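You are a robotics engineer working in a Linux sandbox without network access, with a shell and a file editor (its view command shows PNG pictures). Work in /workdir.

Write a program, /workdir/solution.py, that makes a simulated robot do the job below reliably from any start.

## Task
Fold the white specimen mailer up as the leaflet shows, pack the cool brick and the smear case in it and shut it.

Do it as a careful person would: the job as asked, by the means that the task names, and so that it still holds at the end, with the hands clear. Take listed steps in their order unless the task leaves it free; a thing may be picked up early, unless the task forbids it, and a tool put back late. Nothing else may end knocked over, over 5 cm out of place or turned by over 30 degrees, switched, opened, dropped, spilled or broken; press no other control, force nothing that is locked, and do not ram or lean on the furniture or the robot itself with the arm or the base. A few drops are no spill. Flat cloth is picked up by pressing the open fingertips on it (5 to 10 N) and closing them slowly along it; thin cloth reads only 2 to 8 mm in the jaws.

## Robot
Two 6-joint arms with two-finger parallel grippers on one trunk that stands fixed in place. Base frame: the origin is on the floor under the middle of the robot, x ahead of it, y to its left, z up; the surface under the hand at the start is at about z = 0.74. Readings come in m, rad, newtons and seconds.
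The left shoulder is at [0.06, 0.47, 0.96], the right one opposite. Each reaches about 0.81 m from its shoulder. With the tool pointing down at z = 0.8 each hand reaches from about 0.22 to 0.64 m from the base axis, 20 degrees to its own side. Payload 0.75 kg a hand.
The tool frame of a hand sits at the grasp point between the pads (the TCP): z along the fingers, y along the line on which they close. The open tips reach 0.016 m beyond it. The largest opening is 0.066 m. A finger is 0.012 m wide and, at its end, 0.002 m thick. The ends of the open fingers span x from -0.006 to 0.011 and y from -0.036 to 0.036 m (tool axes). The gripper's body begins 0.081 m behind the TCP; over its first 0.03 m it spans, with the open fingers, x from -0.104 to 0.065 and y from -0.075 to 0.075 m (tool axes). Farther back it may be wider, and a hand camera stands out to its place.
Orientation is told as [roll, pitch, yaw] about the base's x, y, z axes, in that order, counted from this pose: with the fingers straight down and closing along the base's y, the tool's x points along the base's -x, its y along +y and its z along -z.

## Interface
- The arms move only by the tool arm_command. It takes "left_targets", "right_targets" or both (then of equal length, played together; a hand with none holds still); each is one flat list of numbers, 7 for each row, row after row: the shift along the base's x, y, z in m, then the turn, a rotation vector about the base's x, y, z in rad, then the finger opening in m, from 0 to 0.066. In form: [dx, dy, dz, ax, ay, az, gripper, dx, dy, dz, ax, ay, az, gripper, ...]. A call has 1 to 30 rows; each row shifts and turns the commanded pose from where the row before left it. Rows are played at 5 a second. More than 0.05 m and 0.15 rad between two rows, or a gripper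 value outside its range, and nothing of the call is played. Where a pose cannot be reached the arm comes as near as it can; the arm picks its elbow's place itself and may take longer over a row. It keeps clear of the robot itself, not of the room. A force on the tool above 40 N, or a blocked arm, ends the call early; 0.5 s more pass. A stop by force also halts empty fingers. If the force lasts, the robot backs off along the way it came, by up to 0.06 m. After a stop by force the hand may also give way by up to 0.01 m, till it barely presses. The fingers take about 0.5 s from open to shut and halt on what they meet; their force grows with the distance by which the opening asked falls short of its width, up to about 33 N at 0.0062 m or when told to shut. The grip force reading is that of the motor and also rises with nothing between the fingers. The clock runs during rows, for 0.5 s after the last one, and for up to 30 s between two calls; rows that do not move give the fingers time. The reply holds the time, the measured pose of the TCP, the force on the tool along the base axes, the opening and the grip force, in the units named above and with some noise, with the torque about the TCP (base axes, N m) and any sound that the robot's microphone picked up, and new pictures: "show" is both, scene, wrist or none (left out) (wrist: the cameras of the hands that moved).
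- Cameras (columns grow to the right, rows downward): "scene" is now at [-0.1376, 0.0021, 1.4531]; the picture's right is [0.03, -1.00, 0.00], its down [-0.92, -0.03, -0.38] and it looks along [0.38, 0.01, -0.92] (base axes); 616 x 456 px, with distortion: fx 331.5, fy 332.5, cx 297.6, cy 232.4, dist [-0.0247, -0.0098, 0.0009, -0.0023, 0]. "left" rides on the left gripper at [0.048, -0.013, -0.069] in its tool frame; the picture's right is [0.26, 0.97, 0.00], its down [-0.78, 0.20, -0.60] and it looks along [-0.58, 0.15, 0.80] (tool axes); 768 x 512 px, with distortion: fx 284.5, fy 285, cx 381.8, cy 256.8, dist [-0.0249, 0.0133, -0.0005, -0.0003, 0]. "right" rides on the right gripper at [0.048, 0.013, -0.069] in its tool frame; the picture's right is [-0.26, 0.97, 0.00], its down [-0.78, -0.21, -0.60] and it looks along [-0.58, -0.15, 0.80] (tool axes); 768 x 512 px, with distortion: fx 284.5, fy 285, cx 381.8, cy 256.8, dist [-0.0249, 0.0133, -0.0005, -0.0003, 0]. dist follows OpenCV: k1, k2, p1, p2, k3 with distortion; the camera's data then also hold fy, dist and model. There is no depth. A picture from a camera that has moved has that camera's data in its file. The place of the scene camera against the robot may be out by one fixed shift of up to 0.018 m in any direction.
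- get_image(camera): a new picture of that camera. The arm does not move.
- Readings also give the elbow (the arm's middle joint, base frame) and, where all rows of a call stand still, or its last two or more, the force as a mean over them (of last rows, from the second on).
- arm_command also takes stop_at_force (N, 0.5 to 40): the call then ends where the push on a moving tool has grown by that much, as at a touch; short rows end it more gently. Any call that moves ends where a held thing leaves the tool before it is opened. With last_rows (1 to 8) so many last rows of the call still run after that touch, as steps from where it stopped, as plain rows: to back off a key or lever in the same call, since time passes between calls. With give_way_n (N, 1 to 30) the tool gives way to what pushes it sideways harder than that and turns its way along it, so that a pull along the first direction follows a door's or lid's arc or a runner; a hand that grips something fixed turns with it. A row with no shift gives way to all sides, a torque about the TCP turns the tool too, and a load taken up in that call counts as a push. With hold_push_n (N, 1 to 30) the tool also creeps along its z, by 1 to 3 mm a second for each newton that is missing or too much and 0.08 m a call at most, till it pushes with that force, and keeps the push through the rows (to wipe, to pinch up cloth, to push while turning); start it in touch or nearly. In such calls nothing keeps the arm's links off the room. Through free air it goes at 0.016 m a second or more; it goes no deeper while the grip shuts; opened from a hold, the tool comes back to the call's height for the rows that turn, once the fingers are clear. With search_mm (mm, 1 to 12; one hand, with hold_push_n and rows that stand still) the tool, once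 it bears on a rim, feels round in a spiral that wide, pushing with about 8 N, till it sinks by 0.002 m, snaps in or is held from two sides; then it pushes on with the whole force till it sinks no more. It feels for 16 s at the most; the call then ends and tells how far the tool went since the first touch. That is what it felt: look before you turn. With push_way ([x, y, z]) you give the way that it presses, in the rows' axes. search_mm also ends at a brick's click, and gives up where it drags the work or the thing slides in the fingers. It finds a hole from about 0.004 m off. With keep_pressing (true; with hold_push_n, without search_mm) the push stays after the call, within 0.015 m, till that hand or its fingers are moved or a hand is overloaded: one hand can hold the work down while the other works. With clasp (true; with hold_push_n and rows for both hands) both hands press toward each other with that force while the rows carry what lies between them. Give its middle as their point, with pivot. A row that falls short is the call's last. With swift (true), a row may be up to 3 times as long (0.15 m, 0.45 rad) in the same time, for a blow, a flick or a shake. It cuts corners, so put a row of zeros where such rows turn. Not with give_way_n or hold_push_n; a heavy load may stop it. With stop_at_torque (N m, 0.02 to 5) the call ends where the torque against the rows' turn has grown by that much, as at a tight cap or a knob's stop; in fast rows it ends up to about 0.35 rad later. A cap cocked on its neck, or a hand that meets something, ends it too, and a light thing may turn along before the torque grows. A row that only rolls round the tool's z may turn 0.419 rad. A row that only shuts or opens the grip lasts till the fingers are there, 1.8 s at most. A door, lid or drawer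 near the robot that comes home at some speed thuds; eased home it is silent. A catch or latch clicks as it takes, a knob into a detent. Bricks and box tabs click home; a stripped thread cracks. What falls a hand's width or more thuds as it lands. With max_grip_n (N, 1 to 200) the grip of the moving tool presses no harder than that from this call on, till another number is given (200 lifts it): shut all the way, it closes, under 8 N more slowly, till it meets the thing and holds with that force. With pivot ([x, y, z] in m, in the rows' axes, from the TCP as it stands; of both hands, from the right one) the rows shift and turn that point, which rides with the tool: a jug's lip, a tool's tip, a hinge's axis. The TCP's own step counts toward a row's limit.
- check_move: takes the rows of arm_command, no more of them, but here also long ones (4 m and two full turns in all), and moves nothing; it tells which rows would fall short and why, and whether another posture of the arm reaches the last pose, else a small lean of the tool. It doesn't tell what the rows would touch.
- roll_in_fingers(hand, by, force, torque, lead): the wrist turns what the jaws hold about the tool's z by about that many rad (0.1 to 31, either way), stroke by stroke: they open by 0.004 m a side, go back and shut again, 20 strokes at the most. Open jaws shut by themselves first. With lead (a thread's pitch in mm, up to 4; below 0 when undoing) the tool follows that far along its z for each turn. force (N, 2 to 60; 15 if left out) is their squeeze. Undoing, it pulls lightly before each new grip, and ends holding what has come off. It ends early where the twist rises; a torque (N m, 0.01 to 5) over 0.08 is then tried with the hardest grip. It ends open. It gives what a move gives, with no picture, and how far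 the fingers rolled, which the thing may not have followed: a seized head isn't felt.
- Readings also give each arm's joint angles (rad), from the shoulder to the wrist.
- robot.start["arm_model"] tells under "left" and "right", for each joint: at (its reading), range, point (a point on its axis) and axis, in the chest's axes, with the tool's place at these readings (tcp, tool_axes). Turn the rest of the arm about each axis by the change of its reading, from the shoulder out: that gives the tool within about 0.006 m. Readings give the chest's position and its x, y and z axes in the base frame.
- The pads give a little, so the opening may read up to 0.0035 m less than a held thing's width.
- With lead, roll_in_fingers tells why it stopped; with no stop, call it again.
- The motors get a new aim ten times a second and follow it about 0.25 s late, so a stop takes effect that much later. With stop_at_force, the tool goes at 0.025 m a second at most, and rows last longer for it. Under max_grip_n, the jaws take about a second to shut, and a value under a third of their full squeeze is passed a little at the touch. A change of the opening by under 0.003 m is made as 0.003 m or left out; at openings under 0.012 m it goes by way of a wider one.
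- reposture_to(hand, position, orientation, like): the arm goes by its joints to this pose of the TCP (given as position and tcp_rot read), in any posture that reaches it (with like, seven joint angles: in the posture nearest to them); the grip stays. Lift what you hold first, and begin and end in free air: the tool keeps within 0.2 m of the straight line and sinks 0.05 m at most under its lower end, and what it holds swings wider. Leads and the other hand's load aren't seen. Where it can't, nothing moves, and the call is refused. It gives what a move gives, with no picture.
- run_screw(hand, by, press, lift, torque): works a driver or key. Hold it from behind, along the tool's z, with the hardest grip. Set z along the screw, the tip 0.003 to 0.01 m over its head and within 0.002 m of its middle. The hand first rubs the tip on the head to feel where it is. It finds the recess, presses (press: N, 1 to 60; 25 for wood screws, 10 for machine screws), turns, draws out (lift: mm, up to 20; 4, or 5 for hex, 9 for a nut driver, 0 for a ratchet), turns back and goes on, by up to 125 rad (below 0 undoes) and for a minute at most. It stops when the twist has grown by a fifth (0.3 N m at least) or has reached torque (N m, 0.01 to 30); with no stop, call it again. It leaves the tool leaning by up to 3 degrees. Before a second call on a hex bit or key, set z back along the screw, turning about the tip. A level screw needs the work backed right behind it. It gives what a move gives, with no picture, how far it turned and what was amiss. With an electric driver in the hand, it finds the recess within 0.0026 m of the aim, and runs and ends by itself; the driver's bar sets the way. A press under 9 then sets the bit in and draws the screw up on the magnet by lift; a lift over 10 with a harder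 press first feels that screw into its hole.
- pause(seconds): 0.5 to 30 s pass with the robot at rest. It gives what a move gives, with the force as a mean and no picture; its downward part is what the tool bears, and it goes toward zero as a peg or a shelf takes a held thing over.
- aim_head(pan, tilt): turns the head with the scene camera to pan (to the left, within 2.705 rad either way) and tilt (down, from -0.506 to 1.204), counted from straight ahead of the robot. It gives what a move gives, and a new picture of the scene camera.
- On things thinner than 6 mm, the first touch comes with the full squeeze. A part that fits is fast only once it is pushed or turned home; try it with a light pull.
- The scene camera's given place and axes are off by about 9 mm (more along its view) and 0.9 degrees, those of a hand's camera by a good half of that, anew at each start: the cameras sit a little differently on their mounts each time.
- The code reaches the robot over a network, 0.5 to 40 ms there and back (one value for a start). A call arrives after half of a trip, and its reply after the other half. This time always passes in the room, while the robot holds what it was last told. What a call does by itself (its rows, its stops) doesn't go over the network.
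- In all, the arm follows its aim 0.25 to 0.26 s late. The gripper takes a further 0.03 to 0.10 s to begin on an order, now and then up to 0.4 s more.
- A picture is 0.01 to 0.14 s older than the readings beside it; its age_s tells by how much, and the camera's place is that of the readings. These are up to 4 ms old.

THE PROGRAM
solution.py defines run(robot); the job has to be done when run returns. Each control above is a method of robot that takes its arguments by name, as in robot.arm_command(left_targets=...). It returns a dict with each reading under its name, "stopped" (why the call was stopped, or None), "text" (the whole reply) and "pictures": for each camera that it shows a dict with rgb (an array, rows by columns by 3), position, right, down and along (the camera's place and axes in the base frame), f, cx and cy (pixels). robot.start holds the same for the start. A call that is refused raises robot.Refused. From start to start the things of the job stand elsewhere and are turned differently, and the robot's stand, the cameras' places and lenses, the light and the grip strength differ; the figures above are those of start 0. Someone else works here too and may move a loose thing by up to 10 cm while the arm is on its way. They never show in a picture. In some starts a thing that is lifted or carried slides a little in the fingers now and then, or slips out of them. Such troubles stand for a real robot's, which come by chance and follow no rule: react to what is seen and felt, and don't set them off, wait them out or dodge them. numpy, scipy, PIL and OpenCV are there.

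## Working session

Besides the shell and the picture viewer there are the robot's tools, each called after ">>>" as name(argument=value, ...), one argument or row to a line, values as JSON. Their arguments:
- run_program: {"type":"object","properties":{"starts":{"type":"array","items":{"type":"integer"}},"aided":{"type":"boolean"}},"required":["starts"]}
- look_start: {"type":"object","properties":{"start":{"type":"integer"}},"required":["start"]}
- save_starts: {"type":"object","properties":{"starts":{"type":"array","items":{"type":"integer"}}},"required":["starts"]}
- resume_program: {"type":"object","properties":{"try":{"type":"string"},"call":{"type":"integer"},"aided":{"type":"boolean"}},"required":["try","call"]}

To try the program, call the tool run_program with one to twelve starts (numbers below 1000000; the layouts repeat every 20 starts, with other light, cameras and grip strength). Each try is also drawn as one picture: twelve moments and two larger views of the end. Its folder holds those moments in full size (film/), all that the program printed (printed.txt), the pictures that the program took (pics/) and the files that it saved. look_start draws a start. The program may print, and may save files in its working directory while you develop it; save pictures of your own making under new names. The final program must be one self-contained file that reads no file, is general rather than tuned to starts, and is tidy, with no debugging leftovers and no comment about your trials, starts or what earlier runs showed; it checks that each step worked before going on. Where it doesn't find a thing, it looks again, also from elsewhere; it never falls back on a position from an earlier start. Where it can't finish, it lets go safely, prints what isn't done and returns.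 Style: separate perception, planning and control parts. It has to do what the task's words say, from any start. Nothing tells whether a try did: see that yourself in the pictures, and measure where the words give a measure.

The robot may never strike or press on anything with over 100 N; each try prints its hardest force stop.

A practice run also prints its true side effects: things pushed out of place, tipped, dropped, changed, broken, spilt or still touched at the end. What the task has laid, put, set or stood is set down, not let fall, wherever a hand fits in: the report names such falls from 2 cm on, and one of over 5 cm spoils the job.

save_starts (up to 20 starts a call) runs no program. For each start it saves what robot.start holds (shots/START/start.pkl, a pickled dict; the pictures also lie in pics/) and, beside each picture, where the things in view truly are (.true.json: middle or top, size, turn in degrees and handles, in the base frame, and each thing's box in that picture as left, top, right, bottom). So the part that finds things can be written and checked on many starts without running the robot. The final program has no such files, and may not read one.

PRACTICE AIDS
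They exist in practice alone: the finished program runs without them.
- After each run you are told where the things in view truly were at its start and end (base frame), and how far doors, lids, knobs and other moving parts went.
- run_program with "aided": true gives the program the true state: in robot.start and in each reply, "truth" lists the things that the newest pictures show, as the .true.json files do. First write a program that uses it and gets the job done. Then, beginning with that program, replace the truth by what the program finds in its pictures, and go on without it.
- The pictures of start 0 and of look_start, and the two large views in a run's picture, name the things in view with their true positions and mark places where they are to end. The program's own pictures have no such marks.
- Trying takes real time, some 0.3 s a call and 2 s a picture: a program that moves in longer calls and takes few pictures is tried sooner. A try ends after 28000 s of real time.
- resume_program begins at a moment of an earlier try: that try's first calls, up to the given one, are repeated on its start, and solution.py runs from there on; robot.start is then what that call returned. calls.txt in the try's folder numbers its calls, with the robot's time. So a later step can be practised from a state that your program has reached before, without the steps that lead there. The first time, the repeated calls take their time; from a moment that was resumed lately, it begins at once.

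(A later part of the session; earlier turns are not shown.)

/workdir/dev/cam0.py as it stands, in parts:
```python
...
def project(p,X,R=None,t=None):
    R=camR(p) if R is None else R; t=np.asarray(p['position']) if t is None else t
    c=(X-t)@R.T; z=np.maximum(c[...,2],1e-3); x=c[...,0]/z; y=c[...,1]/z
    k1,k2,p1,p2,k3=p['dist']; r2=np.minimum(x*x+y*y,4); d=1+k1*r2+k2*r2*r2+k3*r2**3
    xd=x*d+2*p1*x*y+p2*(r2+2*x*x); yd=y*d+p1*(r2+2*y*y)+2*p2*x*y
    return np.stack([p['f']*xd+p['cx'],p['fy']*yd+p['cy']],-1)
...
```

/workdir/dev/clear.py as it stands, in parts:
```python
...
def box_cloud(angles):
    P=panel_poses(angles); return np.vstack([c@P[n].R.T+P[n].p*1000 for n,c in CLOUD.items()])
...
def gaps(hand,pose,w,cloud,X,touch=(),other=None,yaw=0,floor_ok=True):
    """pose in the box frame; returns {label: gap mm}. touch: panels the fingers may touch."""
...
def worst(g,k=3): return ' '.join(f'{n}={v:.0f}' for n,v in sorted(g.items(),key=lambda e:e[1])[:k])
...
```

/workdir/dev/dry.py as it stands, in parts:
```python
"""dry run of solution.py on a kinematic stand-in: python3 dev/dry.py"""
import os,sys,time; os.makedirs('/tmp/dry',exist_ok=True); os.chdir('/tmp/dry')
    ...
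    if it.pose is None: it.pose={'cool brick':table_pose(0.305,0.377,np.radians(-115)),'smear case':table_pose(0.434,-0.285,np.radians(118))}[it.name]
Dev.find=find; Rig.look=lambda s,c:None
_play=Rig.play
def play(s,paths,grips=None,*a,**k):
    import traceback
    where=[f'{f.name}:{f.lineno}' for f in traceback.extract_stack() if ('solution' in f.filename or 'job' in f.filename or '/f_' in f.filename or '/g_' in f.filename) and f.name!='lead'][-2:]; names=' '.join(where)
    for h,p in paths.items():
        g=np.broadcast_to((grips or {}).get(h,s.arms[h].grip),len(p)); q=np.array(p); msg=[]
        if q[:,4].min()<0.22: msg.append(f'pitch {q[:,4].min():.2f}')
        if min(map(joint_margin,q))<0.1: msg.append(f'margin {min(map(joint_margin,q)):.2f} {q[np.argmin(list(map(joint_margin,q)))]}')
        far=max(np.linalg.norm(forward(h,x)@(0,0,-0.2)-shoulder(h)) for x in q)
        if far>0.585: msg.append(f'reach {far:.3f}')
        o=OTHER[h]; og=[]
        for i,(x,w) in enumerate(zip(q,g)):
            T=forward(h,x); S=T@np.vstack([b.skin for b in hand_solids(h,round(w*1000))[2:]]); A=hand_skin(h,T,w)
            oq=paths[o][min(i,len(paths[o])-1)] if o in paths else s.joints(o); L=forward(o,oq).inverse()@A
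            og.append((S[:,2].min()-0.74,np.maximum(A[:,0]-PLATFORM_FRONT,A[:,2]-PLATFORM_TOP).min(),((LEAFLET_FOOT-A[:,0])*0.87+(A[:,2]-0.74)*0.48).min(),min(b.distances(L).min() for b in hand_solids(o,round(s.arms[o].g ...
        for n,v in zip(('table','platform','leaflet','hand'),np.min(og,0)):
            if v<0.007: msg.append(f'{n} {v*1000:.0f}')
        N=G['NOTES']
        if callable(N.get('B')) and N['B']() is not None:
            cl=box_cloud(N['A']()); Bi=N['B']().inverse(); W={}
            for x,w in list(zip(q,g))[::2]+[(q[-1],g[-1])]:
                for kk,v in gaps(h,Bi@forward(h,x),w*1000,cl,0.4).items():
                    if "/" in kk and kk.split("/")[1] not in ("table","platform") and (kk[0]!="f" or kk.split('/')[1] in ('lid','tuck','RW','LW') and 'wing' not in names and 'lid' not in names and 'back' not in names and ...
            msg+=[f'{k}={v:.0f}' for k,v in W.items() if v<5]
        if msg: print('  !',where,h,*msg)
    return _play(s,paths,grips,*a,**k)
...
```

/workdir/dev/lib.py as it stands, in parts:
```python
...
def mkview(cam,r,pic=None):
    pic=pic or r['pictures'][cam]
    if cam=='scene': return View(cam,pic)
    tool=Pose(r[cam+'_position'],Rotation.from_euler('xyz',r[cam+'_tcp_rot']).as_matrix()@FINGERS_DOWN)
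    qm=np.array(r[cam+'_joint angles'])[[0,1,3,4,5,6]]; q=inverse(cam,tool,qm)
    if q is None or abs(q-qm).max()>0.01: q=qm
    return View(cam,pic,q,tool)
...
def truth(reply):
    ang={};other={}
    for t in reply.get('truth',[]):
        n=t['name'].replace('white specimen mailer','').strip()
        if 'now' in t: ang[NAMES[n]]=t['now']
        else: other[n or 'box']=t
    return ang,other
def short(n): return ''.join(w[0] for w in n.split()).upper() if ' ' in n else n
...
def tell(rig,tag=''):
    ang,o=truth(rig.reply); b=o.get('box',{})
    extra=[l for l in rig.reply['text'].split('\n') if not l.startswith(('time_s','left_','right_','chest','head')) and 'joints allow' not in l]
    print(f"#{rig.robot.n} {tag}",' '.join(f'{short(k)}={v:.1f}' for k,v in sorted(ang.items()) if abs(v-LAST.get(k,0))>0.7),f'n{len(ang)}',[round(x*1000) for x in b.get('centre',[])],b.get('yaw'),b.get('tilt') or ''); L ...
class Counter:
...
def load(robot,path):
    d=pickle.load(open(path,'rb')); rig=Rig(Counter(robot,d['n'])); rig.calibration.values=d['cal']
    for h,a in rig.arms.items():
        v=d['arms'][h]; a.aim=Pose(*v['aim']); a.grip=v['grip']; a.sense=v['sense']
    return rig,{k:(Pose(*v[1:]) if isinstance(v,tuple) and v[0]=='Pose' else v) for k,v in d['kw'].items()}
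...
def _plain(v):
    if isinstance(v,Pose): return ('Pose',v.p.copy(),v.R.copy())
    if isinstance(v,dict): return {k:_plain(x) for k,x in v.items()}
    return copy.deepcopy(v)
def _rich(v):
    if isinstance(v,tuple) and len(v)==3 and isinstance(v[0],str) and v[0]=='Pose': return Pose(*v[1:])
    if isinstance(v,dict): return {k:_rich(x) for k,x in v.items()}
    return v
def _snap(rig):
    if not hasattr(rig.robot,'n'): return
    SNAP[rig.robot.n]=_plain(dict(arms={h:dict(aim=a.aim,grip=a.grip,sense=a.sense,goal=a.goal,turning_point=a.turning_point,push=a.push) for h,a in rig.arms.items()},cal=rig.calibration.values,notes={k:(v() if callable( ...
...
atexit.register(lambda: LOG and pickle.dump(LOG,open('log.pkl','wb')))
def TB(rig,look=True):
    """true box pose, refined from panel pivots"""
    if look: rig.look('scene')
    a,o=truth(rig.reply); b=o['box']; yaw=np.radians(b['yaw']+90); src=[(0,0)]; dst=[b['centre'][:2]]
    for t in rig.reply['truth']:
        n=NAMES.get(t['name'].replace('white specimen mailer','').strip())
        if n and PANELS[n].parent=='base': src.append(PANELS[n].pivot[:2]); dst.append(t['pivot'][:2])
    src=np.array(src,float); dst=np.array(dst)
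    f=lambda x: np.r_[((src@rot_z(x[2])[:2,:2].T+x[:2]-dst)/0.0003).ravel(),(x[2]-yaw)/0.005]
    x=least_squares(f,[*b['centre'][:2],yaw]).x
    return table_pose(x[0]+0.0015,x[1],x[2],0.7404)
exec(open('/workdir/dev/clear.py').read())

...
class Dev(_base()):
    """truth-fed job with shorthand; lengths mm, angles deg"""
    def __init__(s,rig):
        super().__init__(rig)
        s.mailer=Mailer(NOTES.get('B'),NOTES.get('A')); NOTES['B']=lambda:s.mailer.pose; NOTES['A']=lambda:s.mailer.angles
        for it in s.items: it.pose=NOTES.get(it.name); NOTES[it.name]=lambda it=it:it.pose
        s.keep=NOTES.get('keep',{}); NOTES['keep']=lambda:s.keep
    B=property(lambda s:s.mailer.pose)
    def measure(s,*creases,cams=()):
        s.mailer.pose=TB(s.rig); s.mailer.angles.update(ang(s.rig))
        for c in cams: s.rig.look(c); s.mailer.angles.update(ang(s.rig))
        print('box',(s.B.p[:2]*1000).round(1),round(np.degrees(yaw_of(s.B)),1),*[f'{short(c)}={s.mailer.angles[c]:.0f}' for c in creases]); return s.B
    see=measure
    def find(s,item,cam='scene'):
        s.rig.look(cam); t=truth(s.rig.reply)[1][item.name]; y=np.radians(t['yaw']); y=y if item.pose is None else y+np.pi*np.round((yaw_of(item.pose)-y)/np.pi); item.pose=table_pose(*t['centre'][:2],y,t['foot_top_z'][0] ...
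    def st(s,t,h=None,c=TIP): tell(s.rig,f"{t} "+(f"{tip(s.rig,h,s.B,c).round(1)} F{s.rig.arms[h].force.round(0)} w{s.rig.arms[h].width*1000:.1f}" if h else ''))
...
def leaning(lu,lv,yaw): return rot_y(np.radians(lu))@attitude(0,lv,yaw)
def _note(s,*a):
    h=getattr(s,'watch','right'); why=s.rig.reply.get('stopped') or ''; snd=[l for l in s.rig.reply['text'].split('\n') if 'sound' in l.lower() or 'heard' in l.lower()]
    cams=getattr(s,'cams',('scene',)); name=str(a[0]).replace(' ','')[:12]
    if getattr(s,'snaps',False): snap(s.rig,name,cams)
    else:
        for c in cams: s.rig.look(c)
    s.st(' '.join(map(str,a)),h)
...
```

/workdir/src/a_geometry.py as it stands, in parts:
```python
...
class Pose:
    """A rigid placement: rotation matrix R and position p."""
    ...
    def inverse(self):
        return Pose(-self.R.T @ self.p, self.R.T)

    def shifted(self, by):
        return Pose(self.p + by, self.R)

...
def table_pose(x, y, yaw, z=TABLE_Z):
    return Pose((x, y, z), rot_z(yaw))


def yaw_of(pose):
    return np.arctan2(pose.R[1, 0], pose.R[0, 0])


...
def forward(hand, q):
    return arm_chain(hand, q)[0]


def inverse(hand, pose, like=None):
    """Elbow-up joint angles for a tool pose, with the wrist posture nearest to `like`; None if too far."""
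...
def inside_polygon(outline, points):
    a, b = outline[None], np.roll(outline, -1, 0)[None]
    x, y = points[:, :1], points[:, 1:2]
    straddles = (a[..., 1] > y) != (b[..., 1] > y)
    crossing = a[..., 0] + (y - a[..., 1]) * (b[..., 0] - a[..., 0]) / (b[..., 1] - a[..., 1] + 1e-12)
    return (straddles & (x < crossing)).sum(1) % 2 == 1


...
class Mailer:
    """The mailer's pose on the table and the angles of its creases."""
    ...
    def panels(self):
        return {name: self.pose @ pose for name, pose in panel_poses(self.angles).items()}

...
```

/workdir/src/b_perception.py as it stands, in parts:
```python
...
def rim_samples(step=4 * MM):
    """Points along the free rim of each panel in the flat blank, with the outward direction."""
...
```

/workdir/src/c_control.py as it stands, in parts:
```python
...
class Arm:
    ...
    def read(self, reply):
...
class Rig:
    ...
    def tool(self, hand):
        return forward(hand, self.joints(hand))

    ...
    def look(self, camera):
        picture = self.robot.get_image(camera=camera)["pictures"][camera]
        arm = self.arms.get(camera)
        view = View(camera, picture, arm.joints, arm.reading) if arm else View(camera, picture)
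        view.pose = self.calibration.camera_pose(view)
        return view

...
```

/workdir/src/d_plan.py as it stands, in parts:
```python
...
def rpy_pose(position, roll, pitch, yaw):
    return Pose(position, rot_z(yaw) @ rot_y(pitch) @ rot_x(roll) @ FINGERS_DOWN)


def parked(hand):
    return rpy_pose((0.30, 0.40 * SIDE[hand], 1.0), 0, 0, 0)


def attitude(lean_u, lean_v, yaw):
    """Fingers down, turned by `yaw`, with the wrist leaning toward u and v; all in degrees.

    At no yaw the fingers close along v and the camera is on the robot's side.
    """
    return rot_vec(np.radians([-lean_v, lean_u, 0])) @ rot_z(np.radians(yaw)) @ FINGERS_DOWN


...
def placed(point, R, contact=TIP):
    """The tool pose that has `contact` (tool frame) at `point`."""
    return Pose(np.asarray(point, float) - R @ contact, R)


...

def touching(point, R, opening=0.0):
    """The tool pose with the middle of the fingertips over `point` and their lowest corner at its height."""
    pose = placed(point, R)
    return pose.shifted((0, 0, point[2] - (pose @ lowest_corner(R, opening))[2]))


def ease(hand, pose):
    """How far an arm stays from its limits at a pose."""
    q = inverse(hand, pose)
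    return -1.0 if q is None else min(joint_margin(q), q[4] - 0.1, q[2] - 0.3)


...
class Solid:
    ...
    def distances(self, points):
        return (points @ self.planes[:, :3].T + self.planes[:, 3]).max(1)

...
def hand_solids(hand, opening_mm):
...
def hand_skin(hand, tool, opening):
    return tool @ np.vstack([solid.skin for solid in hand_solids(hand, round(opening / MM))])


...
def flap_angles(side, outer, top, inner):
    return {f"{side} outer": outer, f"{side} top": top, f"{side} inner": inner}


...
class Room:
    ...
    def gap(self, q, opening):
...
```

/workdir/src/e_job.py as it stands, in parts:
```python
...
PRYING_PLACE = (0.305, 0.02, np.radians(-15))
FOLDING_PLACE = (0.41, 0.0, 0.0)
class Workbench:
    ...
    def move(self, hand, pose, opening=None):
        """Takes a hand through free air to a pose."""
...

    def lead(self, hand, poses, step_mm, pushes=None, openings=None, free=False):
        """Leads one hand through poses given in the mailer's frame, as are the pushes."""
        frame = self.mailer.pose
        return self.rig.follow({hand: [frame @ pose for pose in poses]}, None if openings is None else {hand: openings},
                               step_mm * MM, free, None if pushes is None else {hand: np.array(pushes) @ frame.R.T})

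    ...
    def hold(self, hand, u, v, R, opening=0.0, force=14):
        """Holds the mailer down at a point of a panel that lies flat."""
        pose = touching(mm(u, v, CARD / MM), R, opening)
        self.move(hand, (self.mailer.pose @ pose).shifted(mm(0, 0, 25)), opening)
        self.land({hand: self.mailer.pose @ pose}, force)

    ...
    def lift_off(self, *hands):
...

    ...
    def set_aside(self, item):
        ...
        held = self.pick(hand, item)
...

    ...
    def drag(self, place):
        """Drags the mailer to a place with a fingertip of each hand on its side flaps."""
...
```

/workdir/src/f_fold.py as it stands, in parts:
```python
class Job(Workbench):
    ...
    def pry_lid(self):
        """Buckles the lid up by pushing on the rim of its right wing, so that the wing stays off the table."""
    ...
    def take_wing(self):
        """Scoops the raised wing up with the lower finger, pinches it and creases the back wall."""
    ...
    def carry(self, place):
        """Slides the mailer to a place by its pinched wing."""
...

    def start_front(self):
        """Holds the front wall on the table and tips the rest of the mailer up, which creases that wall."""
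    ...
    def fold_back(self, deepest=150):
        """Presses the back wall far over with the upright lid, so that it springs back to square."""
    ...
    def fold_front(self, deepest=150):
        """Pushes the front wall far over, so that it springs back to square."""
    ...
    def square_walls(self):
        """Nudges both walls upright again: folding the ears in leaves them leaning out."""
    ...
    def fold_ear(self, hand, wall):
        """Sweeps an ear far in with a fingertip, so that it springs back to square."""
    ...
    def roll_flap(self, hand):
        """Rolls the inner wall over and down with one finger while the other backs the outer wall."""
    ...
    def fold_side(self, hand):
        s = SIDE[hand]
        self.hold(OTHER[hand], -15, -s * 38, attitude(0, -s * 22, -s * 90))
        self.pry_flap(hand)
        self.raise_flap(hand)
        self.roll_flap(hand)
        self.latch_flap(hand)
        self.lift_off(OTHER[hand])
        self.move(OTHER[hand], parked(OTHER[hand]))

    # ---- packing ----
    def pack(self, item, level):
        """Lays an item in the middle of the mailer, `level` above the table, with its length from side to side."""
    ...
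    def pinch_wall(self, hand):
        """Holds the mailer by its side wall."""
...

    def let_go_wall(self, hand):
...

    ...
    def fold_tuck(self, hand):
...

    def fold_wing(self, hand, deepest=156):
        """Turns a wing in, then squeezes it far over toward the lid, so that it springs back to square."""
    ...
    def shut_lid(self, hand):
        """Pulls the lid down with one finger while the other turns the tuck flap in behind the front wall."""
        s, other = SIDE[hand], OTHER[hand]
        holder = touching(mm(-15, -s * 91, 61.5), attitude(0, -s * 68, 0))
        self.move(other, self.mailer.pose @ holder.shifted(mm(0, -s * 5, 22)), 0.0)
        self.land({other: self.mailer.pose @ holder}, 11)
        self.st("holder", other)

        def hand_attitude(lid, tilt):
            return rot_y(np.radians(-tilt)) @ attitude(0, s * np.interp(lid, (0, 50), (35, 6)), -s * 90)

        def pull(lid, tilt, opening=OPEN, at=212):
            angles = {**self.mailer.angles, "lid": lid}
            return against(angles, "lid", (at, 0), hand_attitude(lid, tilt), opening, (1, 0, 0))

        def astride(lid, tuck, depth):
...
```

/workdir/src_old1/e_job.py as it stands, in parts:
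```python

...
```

View /tmp/a.png

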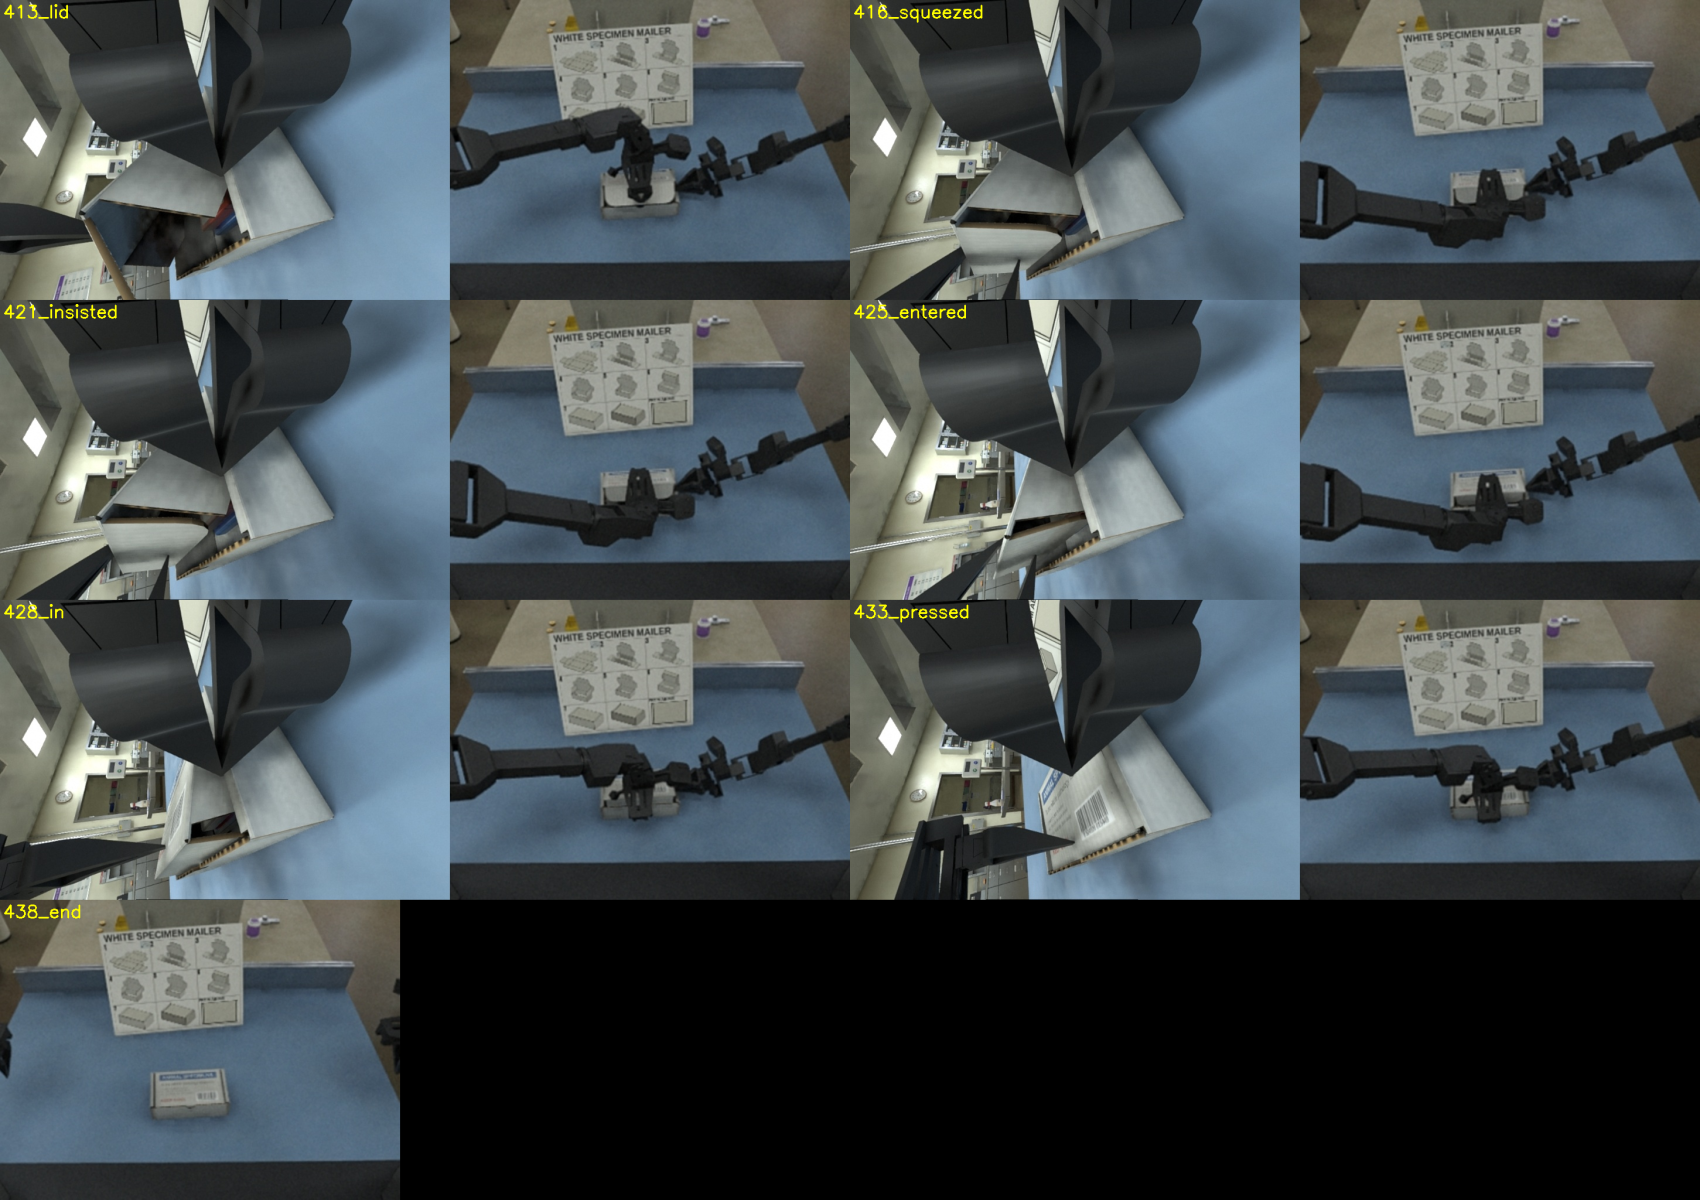

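```bash
cd /workdir && cat > /tmp/q.py <<'E'
import os; os.chdir('/tmp')
exec(open('/workdir/dev/lib.py').read())
st=pickle.load(open('/workdir/shots/0/start.pkl','rb'))
V={c:mkview(c,st) for c in HANDS}
B=table_pose(0.41,0,0)
RS=rim_samples(8*MM)
def hidden_by_panels(eye,pts,P):
    hid=np.zeros(len(pts),bool)
    for n,pose in P.items():
        e=pose.inverse()@eye; l=pose.inverse()@pts; d=l-e; t=(CARD/2-e[2])/(d[:,2]+1e-12)
        ok=(t>0)&((1-t)*np.linalg.norm(d,axis=1)>0.004)
        hid[ok]|=inside_polygon(PANELS[n].outline,(e+t[:,None]*d)[ok,:2])
    return hid
def hidden_by_hand(eye,pts,h,T):
    e=T.inverse()@eye; d=T.inverse()@pts-e; hid=np.zeros(len(pts),bool)
    for s in hand_solids(h,66):
        off=s.planes[:,:3]@e+s.planes[:,3]
        if off.max()<0.002: continue
        rate=d@s.planes[:,:3].T+1e-12; t=-off/rate
        a=np.where(rate<0,t,0).max(1); b=np.where(rate>0,t,1).min(1); hid|=a<b
    return hid
ears={f'{s} {w} ear':90 for s in HANDS for w in('front','back')}
sides={**flap_angles('left',90,81,99),**flap_angles('right',90,81,99)}
states={'flat':{}, 'ears':dict(front=89,back=89,lid=-28,**ears),'wings':{**dict(front=89,back=89,lid=-28,tuck=65),**ears,**sides,'left wing':90,'right wing':90}}
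import itertools
res=[]
scene=np.array([-0.125,0,1.46])
for lu,lv,yaw,u,v,z in itertools.product((-15,0),(10,25,35),(0,-30,-60,-90),(-80,-40,0),(120,160),(170,220)):
    T=B@placed(mm(u,v,z),attitude(lu,lv,yaw)); 
    if ease('left',T)<0.25: continue
    sk=hand_skin('left',T,OPEN)
    if sk[:,1].min()<0.03: continue
    cam=T@V['left'].mount; out=[]
    for k,a in states.items():
        m=Mailer(B,a); P=m.panels(); names=np.concatenate([[n]*len(RS[n]) for n in P]); pts=np.vstack([P[n]@np.c_[RS[n][:,:2],np.full(len(RS[n]),CARD/2)] for n in P])
        px=V['left'].project(pts,cam); ins=(px>8).all(1)&(px[:,0]<760)&(px[:,1]<504)
        free=~hidden_by_panels(cam.p,pts,P); vis=ins&~hidden_by_hand(cam.p,pts,'left',T)
        out.append(vis[free].mean())
        if k=='wings': out.append((vis&free)[names=='left wing'].mean()); out.append((vis&free)[names=='tuck'].mean()); out.append(1-hidden_by_hand(scene,pts,'left',T).mean())
    res.append((np.mean(out),lu,lv,yaw,u,v,z,np.round(out,2)))
res.sort(key=lambda r:-r[0])
for r in res[:12]: print(*r)
print()
for r in [r for r in res if r[6]==170][:8]: print(*r)
E
python3 /tmp/q.py
```

```text
0.9873135679876069 -15 35 -30 -80 160 170 [0.95 1.   0.98 1.   1.   1.  ]
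0.9838544446780864 0 35 -30 -80 160 220 [0.91 0.99 1.   1.   1.   1.  ]
0.9835430688105492 -15 35 -30 -80 160 220 [0.91 0.99 1.   1.   1.   1.  ]
0.983244166544975 -15 25 -30 -80 120 220 [0.92 0.98 1.   1.   1.   1.  ]
0.9822530340556228 0 35 -30 -40 160 220 [0.91 0.99 0.99 1.   1.   1.  ]
0.9812558722458063 -15 25 -30 -80 160 220 [0.95 0.98 0.95 1.   1.   1.  ]
0.9770725476285295 0 25 -30 -80 120 220 [0.89 0.97 1.   1.   1.   1.  ]
0.9757744350573528 -15 35 -30 -80 120 170 [0.87 0.98 1.   1.   1.   1.  ]
0.9746228719517588 0 35 -30 -80 160 170 [0.93 0.96 0.96 1.   1.   1.  ]
0.9745837282780411 0 25 -30 -40 120 220 [0.89 0.97 0.99 1.   1.   1.  ]
0.9717537683472198 -15 35 -30 -80 120 220 [0.86 0.97 1.   1.   1.   1.  ]
0.9671261844386007 0 35 -30 -40 120 170 [0.85 0.97 0.98 1.   1.   1.  ]

0.9873135679876069 -15 35 -30 -80 160 170 [0.95 1.   0.98 1.   1.   1.  ]
0.9757744350573528 -15 35 -30 -80 120 170 [0.87 0.98 1.   1.   1.   1.  ]
0.9746228719517588 0 35 -30 -80 160 170 [0.93 0.96 0.96 1.   1.   1.  ]
0.9671261844386007 0 35 -30 -40 120 170 [0.85 0.97 0.98 1.   1.   1.  ]
0.963040854858635 -15 25 -30 -80 120 170 [0.91 0.94 0.93 1.   1.   1.  ]
0.9560079478285082 0 35 -30 -80 120 170 [0.84 0.93 0.96 1.   1.   1.  ]
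0.9502490871770561 0 35 -30 -40 160 170 [0.93 0.97 0.93 1.   0.88 1.  ]
0.950047110373179 0 25 -30 -80 120 170 [0.87 0.91 0.92 1.   1.   1.  ]
```

```bash
cd /workdir && df -h /workdir | tail -1 && du -sh runs && python3 - <<'E'
s=open('src/d_plan.py').read()
s=s.replace('''def touching(point''','''def watching(hand):
    """A hand's pose, in the mailer's frame, from which its camera sees all of the mailer."""
    s = SIDE[hand]
    return placed(mm(-65, 140 * s, 175), attitude(-8, 32 * s, -30 * s))


def touching(point''')
open('src/d_plan.py','w').write(s)
s=open('src/e_job.py').read()
s=s.replace('''    def lead(self''','''    def stand_back(self, *hands):
        for hand in hands:
            if self.rig.tool(hand).gap(self.mailer.pose @ watching(hand))[0] > 0.02:
                self.move(hand, self.mailer.pose @ watching(hand), OPEN)

    def lead(self''')
open('src/e_job.py','w').write(s)
s=open('src/f_fold.py').read()
s=s.replace('''        self.lift_off(OTHER[hand])
        self.move(OTHER[hand], parked(OTHER[hand]))
''','''        self.lift_off(OTHER[hand])
''').replace('''        self.st("holder", other)\n''','')
s+='''
    def work(self):
        self.survey()
        for item in self.items:
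            self.find(item)
            if abs(item.pose.p[1]) < 0.40:
                self.set_aside(item)
        self.walls()
        self.ears()
        self.sides()
        self.packing()
        self.closing()

    def walls(self):
        self.drag(PRYING_PLACE)
        self.pry_lid()
        self.measure("back", "lid")
        self.take_wing()
        self.move("left", rpy_pose((0.30, 0.20, 0.92), 0, 0, -1.2), OPEN)
        self.carry(FOLDING_PLACE)
        self.measure("back", "lid")
        self.start_front()
        self.stand_back("left")
        self.measure("front", "back", "lid")
        self.hold("left", 0, 175, attitude(0, 28, 90), OPEN)
        self.fold_back()
        self.stand_back("right")
        self.measure("front", "back", "lid")
        self.fold_front()
        self.lift_off("left")
        self.stand_back(*HANDS)
        self.measure("front", "back", "lid", *EARS)

    def ears(self):
        for hand in HANDS:
            other, s = OTHER[hand], -SIDE[hand]
            self.hold(other, 0, 120 * s, attitude(0, 28 * s, 90 * s), OPEN, 18)
            self.fold_ear(hand, "back")
            self.fold_ear(hand, "front")
            self.lift_off(other)
            self.stand_back(*HANDS)
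            self.measure("front", "back", "lid", *EARS)
        self.hold("left", 0, 175, attitude(0, 28, 90), OPEN)
        self.square_walls()
        self.lift_off("left")
        self.stand_back(*HANDS)
        self.measure("front", "back", "lid", *EARS)

    def sides(self):
        for hand in ("right", "left"):
            self.fold_side(hand)
            self.stand_back(OTHER[hand], hand)
            self.measure("front", "back", "lid", *flap_angles(hand, 0, 0, 0))

    def packing(self):
        for item, level in zip(self.items, (CARD, CARD + 0.016)):
            for hand in HANDS:
                self.move(hand, parked(hand))
            self.find(item)
            self.pack(item, level)
            self.stand_back(*HANDS)
            self.measure("lid")

    def closing(self):
        self.pinch_wall("left")
        self.fold_tuck("right")
        self.fold_wing("right")
        self.let_go_wall("left")
        self.stand_back(*HANDS)
        self.measure("lid", "tuck", "right wing")
        self.pinch_wall("right")
        self.fold_wing("left")
        self.let_go_wall("right")
        self.stand_back(*HANDS)
        self.measure("lid", "tuck", "left wing", "right wing")
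        self.shut_lid("left")
        self.stand_back(*HANDS)
        self.measure("lid", "tuck")


EARS = [f"{side} {wall} ear" for side in HANDS for wall in ("back", "front")]
'''
open('src/f_fold.py','w').write(s)
s=open('dev/lib.py').read()
a=s.index('    def measure(s,*creases'); b=s.index('    see=measure')
s=s[:a]+'''    def record(s,kind,cams,**extra):
        rig=s.rig; pics={}; A={}; O={}
        for c in cams:
            r=rig.robot.get_image(camera=c); p=dict(r['pictures'][c]); a,o=truth(r); A.update(a); O.update(o)
            p['rgb']=cv2.imencode('.jpg',np.asarray(p['rgb'])[...,::-1],[cv2.IMWRITE_JPEG_QUALITY,97,cv2.IMWRITE_JPEG_SAMPLING_FACTOR,cv2.IMWRITE_JPEG_SAMPLING_FACTOR_444])[1]; pics[c]=p
            if c=='scene': B=TB(r)
        _snap(rig)
        pickle.dump(_plain(dict(pics=pics,A=A,O=O,B=B,prior=dict(pose=s.mailer.pose,angles=s.mailer.angles),cal=rig.calibration.values,arms={h:dict(joints=a.joints,reading=a.reading,width=a.width) for h,a in rig.arms.items()},**extra)),open(f'{kind}_{rig.robot.n:03d}.pkl','wb'))
        return B,A,O
    def measure(s,*creases):
        B,A,O=s.record('m',('left','right','scene'),creases=creases)
        s.mailer.pose=B.shifted(NOTES.get('off',(0.0015,0,0.0004))); s.mailer.angles.update(A)
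        print(f'#{s.rig.robot.n} box',(s.B.p[:2]*1000).round(0),round(np.degrees(yaw_of(s.B)),1),*[f'{short(c)}={s.mailer.angles[c]:.0f}'+('' if c in A else '?') for c in creases]); return s.B
    def survey(s):
        super().survey(); B,_,_=s.record('m',('scene',),creases=()); NOTES['off']=s.mailer.pose.p-B.p; print('survey off',NOTES['off']*1000,np.degrees(yaw_of(s.B)-yaw_of(B)).round(2))
'''+s[b:]
s=s.replace("s.rig.look(cam); t=truth(s.rig.reply)[1][item.name];","t=s.record('i',dict.fromkeys((cam,'scene')),item=item.name,guess=item.pose)[2][item.name];")
a=s.index('def TB('); b=s.index("exec(open('/workdir/dev/clear.py')")
t=s[a:b].replace('def TB(rig,look=True):','def TB(reply):').replace("    if look: rig.look('scene')\n",'').replace('rig.reply','reply').replace('x[0]+0.0015,x[1],x[2],0.7404','*x')
s=s[:a]+t+s[b:]
s=s.replace("def _note(s,*a):\n","def _note(s,*a):\n    if not getattr(s,'talk',False): return\n")
open('dev/lib.py','w').write(s)
s=open('dev/dry.py').read()
s=s.replace("Dev.find=find;","def _sv(s):\n    s.mailer.pose=table_pose(0.3375,0.004,0.04,0.7404)\nDev.survey=_sv\nDev.find=find;")
open('dev/dry.py','w').write(s)
E
cat > solution.py <<'E'
exec(open('/workdir/dev/lib.py').read())
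def run(robot):
    d=Dev(Rig(Counter(robot)))
    try: d.work()
    except Unfinished as e: print('UNFINISHED',e)
E
python3 dev/dry.py
```

```text
/dev/vda        252G  1.7G   80G   2% /
166M	runs
  ! ['walls:431', 'carry:86'] right f+/RW=-8 f-/RW=-7
  ! ['walls:433', 'start_front:92'] right f-/RW=-7
  ! ['walls:433', 'start_front:100'] right f+/RW=2 f-/RW=-7
  ! ['fold_back:120', 'press_home:106'] right margin 0.09 [ 0.4   0.84  1.92  1.95  1.42 -2.96]
  ! ['fold_back:120', 'press_home:111'] right margin 0.09 [ 0.4   0.84  1.92  1.95  1.42 -2.96]
  ! ['stand_back:39', 'move:33'] left hand -27
  ! ['stand_back:39', 'move:33'] right hand -23
  ! ['fold_side:281', 'raise_flap:227'] right hand 2
  ! ['fold_side:282', 'roll_flap:251'] right hand -26
  ! ['fold_side:282', 'roll_flap:256'] right hand -27 body/RI=-11
  ! ['fold_side:283', 'latch_flap:266'] right body/RI=-7
  ! ['fold_side:283', 'latch_flap:268'] right body/RI=0
  ! ['fold_side:283', 'latch_flap:269'] right body/RI=0
  ! ['fold_side:283', 'latch_flap:266'] right body/RI=4
  ! ['fold_side:283', 'latch_flap:268'] right body/RI=0
  ! ['fold_side:283', 'latch_flap:269'] right body/RI=0
  ! ['fold_side:283', 'latch_flap:266'] right body/RI=4
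  ! ['fold_side:283', 'latch_flap:268'] right body/RI=0
  ! ['fold_side:283', 'latch_flap:269'] right body/RI=0
  ! ['fold_side:281', 'raise_flap:227'] left hand 2
  ! ['fold_side:282', 'roll_flap:251'] left hand -26
  ! ['fold_side:282', 'roll_flap:256'] left hand -27 body/LI=-11
  ! ['fold_side:283', 'latch_flap:266'] left body/LI=-7
  ! ['fold_side:283', 'latch_flap:268'] left body/LI=0
  ! ['fold_side:283', 'latch_flap:269'] left body/LI=0
  ! ['fold_side:283', 'latch_flap:266'] left body/LI=4
  ! ['fold_side:283', 'latch_flap:268'] left body/LI=0
  ! ['fold_side:283', 'latch_flap:269'] left body/LI=0
  ! ['fold_side:283', 'latch_flap:266'] left body/LI=4
  ! ['fold_side:283', 'latch_flap:268'] left body/LI=0
  ! ['fold_side:283', 'latch_flap:269'] left body/LI=0
  ! ['fold_tuck:341', 'turn_flap:330'] right f+/tuck=-10 f-/tuck=-0
  ! ['fold_wing:347', 'turn_flap:330'] right body/tuck=4
  ! ['fold_wing:347', 'turn_flap:330'] left body/tuck=4
  ! ['closing:487', 'shut_lid:392'] left body/tuck=-2 cam/tuck=-11
  ! ['closing:487', 'shut_lid:394'] left body/tuck=0 cam/tuck=-8
dry ok 309 calls 8.0 s
```

```bash
cd /workdir && cat runs/062_start12/solution.py; cat > /tmp/q.py <<'E'
import os; os.chdir('/tmp')
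exec(open('/workdir/dev/lib.py').read())
L=pickle.load(open('/workdir/runs/062_start12/log.pkl','rb')); S=pickle.load(open('/workdir/runs/062_start12/states.pkl','rb'))
d=_rich(S[max(k for k in S if k<=230)]); B=d['notes']['B']; cal=d['cal']
for e in L[:24]:
    T={h:forward(h,e[h]['q']+cal[h][:6]) for h in HANDS}
    g=gaps('right',B.inverse()@T['right'],40,box_cloud({}),0.4,other=('left',B.inverse()@T['left'],0))
    print(e['n'],e['moved'],*[(B.inverse()@T[h]@TIP*1000).round(0) for h in HANDS],e['left']['F'],worst({k:v for k,v in g.items() if 'hand' in k},1))
E
python3 /tmp/q.py
```

```text
exec(open('/workdir/dev/lib.py').read())
def run(robot):
    rig=resume(robot,56,210); d=Dev(rig)
    for hand in ('right','left'):
        d.watch=hand; d.see(); d.fold_side(hand)
    d.move('left',parked('left')); d.see(); snap(rig,'end')
212 ['left'] [-17.  37.  32.] [  58. -180.  154.] [-2.   2.6  1.6] f-/hand=170
213 ['left'] [-14.  38.   9.] [  58. -180.  154.] [-2.9  3.3  1.7] f-/hand=179
214 ['left'] [-14.  39.   5.] [  58. -180.  154.] [ 3.7 -4.8 15. ] f-/hand=181
215 ['right'] [-14.  39.   5.] [  -7. -207.   28.] [ 3.8 -5.2 16.4] f+/hand=148
216 ['right'] [-14.  39.   5.] [  -6. -209.   11.] [ 3.4 -4.2 16.6] f+/hand=144
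217 ['right'] [-14.  39.   5.] [  -6. -209.    7.] [ 4.3 -4.7 15.7] f+/hand=145
218 ['right'] [-14.  39.   5.] [  -6. -199.    8.] [ 2.41 -2.4  19.65] f+/hand=136
219 ['right'] [-14.  40.   5.] [  -5. -175.   56.] [ 1.6 -1.9 20.8] f+/hand=131
222 ['right'] [-14.  40.   5.] [  -3. -211.   52.] [ 1.7 -1.9 20.1] f+/hand=163
223 ['right'] [-14.  40.   5.] [  -5. -215.   23.] [ 1.7 -3.  20.4] f+/hand=162
224 ['right'] [-14.  40.   5.] [  -7. -215.   16.] [ 2.9 -2.3 20.8] f+/hand=159
225 ['right'] [-14.  40.   5.] [  -7. -183.   18.] [ 2.  -2.6 20.9] f+/hand=131
226 ['right'] [-14.  40.   5.] [ -2. -70. 121.] [ 1.2 -1.8 21.4] f+/hand=64
227 ['right'] [-14.  40.   5.] [ -2. -44. 110.] [ 1.6 -1.4 20.8] f+/hand=35
230 ['right'] [-14.  40.   5.] [  -4. -160.   90.] [ 2.  -2.  20.5] f+/hand=136
231 ['right'] [-14.  40.   5.] [  -3. -178.  111.] [ 2.6 -1.4 20.2] f+/hand=161
232 ['right'] [-14.  40.   5.] [ -12. -218.   86.] [ 2.5 -1.5 22.5] f+/hand=180
233 ['right'] [-14.  40.   5.] [ -11. -217.   60.] [ 2.1 -2.  20.4] f+/hand=170
234 ['right'] [-14.  40.   5.] [ -8. -78.  72.] [ 1.1 -1.7 21.1] f+/hand=45
235 ['right'] [-14.  40.   5.] [ -8. -77.  67.] [ 1.5 -1.9 20.1] f+/hand=41
237 ['right'] [-14.  40.   5.] [ -5. -91.  11.] [0.2 1.2 6.9] body/hand=17
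238 ['right', 'left'] [-14.  40.   5.] [ -5. -92.  10.] [ 1.1 -0.2 22.4] body/hand=18
240 ['right'] [-14.  40.   5.] [ -5. -94.  31.] [ 1.2 -0.5 24.8] body/hand=26
241 ['right'] [-14.  40.   5.] [ -7. -93.  31.] [ 1.91 -0.4  23.45] body/hand=26
```

```bash
cd /workdir && cat > /tmp/q.py <<'E'
import os; os.chdir('/tmp')
exec(open('/workdir/dev/lib.py').read())
import itertools
ears={f'{s} {w} ear':90 for s in HANDS for w in('front','back')}
class Rec(Job):
    def __init__(s): s.mailer=Mailer(Pose()); s.P=[]; s.w=0.056
    def move(s,h,p,o=None): s.w=o
    def lead(s,h,poses,step,pushes=None,openings=None,free=False):
        for i,p in enumerate(poses):
            if openings is not None: s.w=openings[min(i,len(openings)-1)]
            s.P.append((p,s.w))
res=[]
paths={}
for hand in HANDS:
    r=Rec(); r.roll_flap(hand); paths[hand]=r.P
cl={h:box_cloud({**dict(front=89,back=89,lid=-25),**ears,**flap_angles(OTHER[h],90,81,99),**flap_angles(h,90,70,15)}) for h in HANDS}
def ev(u,v,lu,lv,yaw,pr=False):
    W={}
    for hand in HANDS:
        s=SIDE[hand]; o=OTHER[hand]; H=touching(mm(u,-s*v,2.8),attitude(lu,-s*lv,-s*yaw))
        g=gaps(o,H,0,cl[hand],0.41,touch=('base',)); 
        for k,x in g.items(): W[k]=min(W.get(k,99),x)
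        sk=hand_skin(o,H,0)
        for i,(p,w) in enumerate(paths[hand][4:10]):
            L=p.inverse()@sk; x=min(b.distances(L).min() for b in hand_solids(hand,round(w*1000)))*1000
            L=H.inverse()@hand_skin(hand,p,w); xs=[b.distances(L).min()*1000 for b in hand_solids(o,0)]
            if pr: print(hand,i+4,round(x),np.round(xs))
            W['hand']=min(W.get('hand',99),x,*xs)
    return W
print(worst(ev(-15,38,0,22,90,True),5))
for a in itertools.product((-15,0,15),(38,46),(-10,0,10),(16,22,28),(60,75,90,105,120)):
    W=ev(*a); res.append((min(W.values()),a,worst(W,4)))
res.sort(key=lambda r:-r[0])
for r in res[:10]: print(*r)
E
python3 /tmp/q.py
```

```text
left 4 1 [ 14.  14.  17.  69. -11.   6.]
left 5 -15 [ -8.  -7.  -4.  47. -14. -11.]
left 6 37 [ 74.  74.  77. 129.  34.  65.]
left 7 28 [ 70.  70.  73. 125.  30.  57.]
left 8 21 [ 58.  58.  61. 113.  21.  48.]
left 9 15 [ 55.  55.  58. 110.  18.  48.]
right 4 -2 [ 14.  14.  17.  69. -11.   6.]
right 5 -15 [ -7.  -8.  -4.  47. -14. -11.]
right 6 38 [ 74.  74.  77. 129.  34.  65.]
right 7 28 [ 70.  70.  73. 125.  30.  57.]
right 8 21 [ 58.  58.  61. 113.  21.  48.]
right 9 15 [ 55.  55.  58. 110.  18.  48.]
hand=-15 f-/RI=-0 f+/LI=-0 f+/RI=-0 f-/LI=-0
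-7.833227932822778 (0, 46, 0, 22, 90) f+/RI=-8 f-/RI=-8 f+/LI=-8 f-/LI=-8
-7.959008557047008 (0, 38, 0, 28, 90) f+/RI=-8 f-/RI=-8 f+/LI=-8 f-/LI=-8
-8.872570693268786 (15, 46, -10, 22, 90) f-/RI=-9 f+/LI=-9 f+/RI=-8 f-/LI=-8
-9.416103961961138 (15, 38, -10, 28, 90) f-/RI=-9 f+/LI=-9 f+/RI=-8 f-/LI=-8
-9.425859104860692 (0, 38, 0, 22, 75) hand=-9 body/LW=-7 f-/RI=-6 f+/LI=-6
-9.557749243184029 (-15, 46, 10, 22, 90) body/LW=-10 body/RW=-9 f+/RI=-9 f-/LI=-9
-10.139617383340829 (-15, 38, 10, 28, 90) body/LW=-10 body/RW=-10 f+/RI=-9 f-/LI=-9
-10.95086132200254 (-15, 38, 10, 22, 75) body/RW=-11 body/LW=-11 hand=-8 f-/RI=-6
-11.924062076979633 (15, 38, 0, 22, 60) body/lid=-12 f-/RI=-10 f+/LI=-10 hand=-6
-11.970028617832876 (15, 46, 0, 16, 60) body/lid=-12 f-/RI=-10 f+/LI=-10 hand=-8
```

```bash
cd /workdir && grep -n "s \* 3" src/*.py; ls src_old1; git status 2>&1 | head -2; which git
```

```text
src/f_fold.py:222:            return against(flap_angles(hand, *angles), inner, (-5, s * 308), R, 0.04, out)
src/f_fold.py:241:            return against(flap_angles(hand, outer, top, bend), inner, (-12, s * 308), attitude(lean_u, s * lean, 0), 0.056, inward)
src/f_fold.py:279:        self.hold(OTHER[hand], -15, -s * 38, attitude(0, -s * 22, -s * 90))
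a_geometry.py
b_perception.py
c_control.py
d_plan.py
e_job.py
bash: line 53: git: command not foundwhich: no git in (/usr/local/sbin:/usr/local/bin:/usr/sbin:/usr/bin:/sbin:/bin)
```

```bash
cd /workdir && sed -i 's/s \* 308)/s * 208)/' src/f_fold.py && mkdir -p snaps && cp -r src snaps/src_070 && python3 dev/dry.py | grep -E "hand|platform|leaflet|table|margin|pitch|reach|dry"; python3 /tmp/q.py | sed -n '13,18p'
```

```text
  ! ['fold_back:120', 'press_home:106'] right margin 0.09 [ 0.4   0.84  1.92  1.95  1.42 -2.96]
  ! ['fold_back:120', 'press_home:111'] right margin 0.09 [ 0.4   0.84  1.92  1.95  1.42 -2.96]
  ! ['stand_back:39', 'move:33'] left hand -27
  ! ['stand_back:39', 'move:33'] right hand -23
  ! ['fold_side:282', 'roll_flap:256'] right hand 5 body/RI=-11
  ! ['fold_side:282', 'roll_flap:256'] left hand 5 body/LI=-11
dry ok 303 calls 9.6 s
f-/RI=-0 f+/LI=-0 f+/RI=-0 f-/LI=-0 body/RW=5
6.543727626298752 (-15, 38, 0, 16, 90) body/RW=7 body/LW=7 f+/RI=7 f-/RI=7
5.535007747400462 (0, 38, -10, 16, 90) f-/RI=6 f+/LI=6 f+/RI=7 f-/LI=7
2.2080255473785386 (15, 38, -10, 16, 90) body/RW=2 body/LW=2 f-/RI=5 f+/LI=5
0.2974879091848437 (0, 38, -10, 16, 105) f+/RI=0 f-/LI=0 f-/front=4 f+/front=4
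0.20005754689729338 (15, 38, -10, 16, 105) f+/RI=0 f-/LI=0 body/lid=4 f-/RI=6
```

```bash
cd /workdir && python3 - <<'E'
s=open('src/e_job.py').read()
s=s.replace('''        for hand in hands:
            if self.rig.tool(hand).gap(self.mailer.pose @ watching''','''        for hand in sorted(hands, key=lambda hand: SIDE[hand] * (self.mailer.pose.inverse() @ self.rig.tool(hand) @ mm(0, 0, -100))[1]):
            if self.rig.tool(hand).gap(self.mailer.pose @ watching''')
open('src/e_job.py','w').write(s)
s=open('src/f_fold.py').read()
s=s.replace("self.hold(OTHER[hand], -15, -s * 38, attitude(0, -s * 22, -s * 90))","self.hold(OTHER[hand], -16, -s * 37, attitude(0, -s * 19, -s * 90))")
open('src/f_fold.py','w').write(s)
s=open('dev/dry.py').read()
s=s.replace("f.name!='lead'][-2:]","f.name not in('lead','move')][-2:]")
open('dev/dry.py','w').write(s)
E
python3 dev/dry.py | grep -E "hand|platform|leaflet|table|margin|pitch|reach|dry"
```

```text
  ! ['fold_back:120', 'press_home:106'] right margin 0.09 [ 0.4   0.84  1.92  1.95  1.42 -2.96]
  ! ['fold_back:120', 'press_home:111'] right margin 0.09 [ 0.4   0.84  1.92  1.95  1.42 -2.96]
  ! ['fold_side:282', 'roll_flap:256'] right hand -0 body/RI=-11
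  ! ['fold_side:282', 'roll_flap:256'] left hand -0 body/LI=-11
dry ok 303 calls 8.6 s
```

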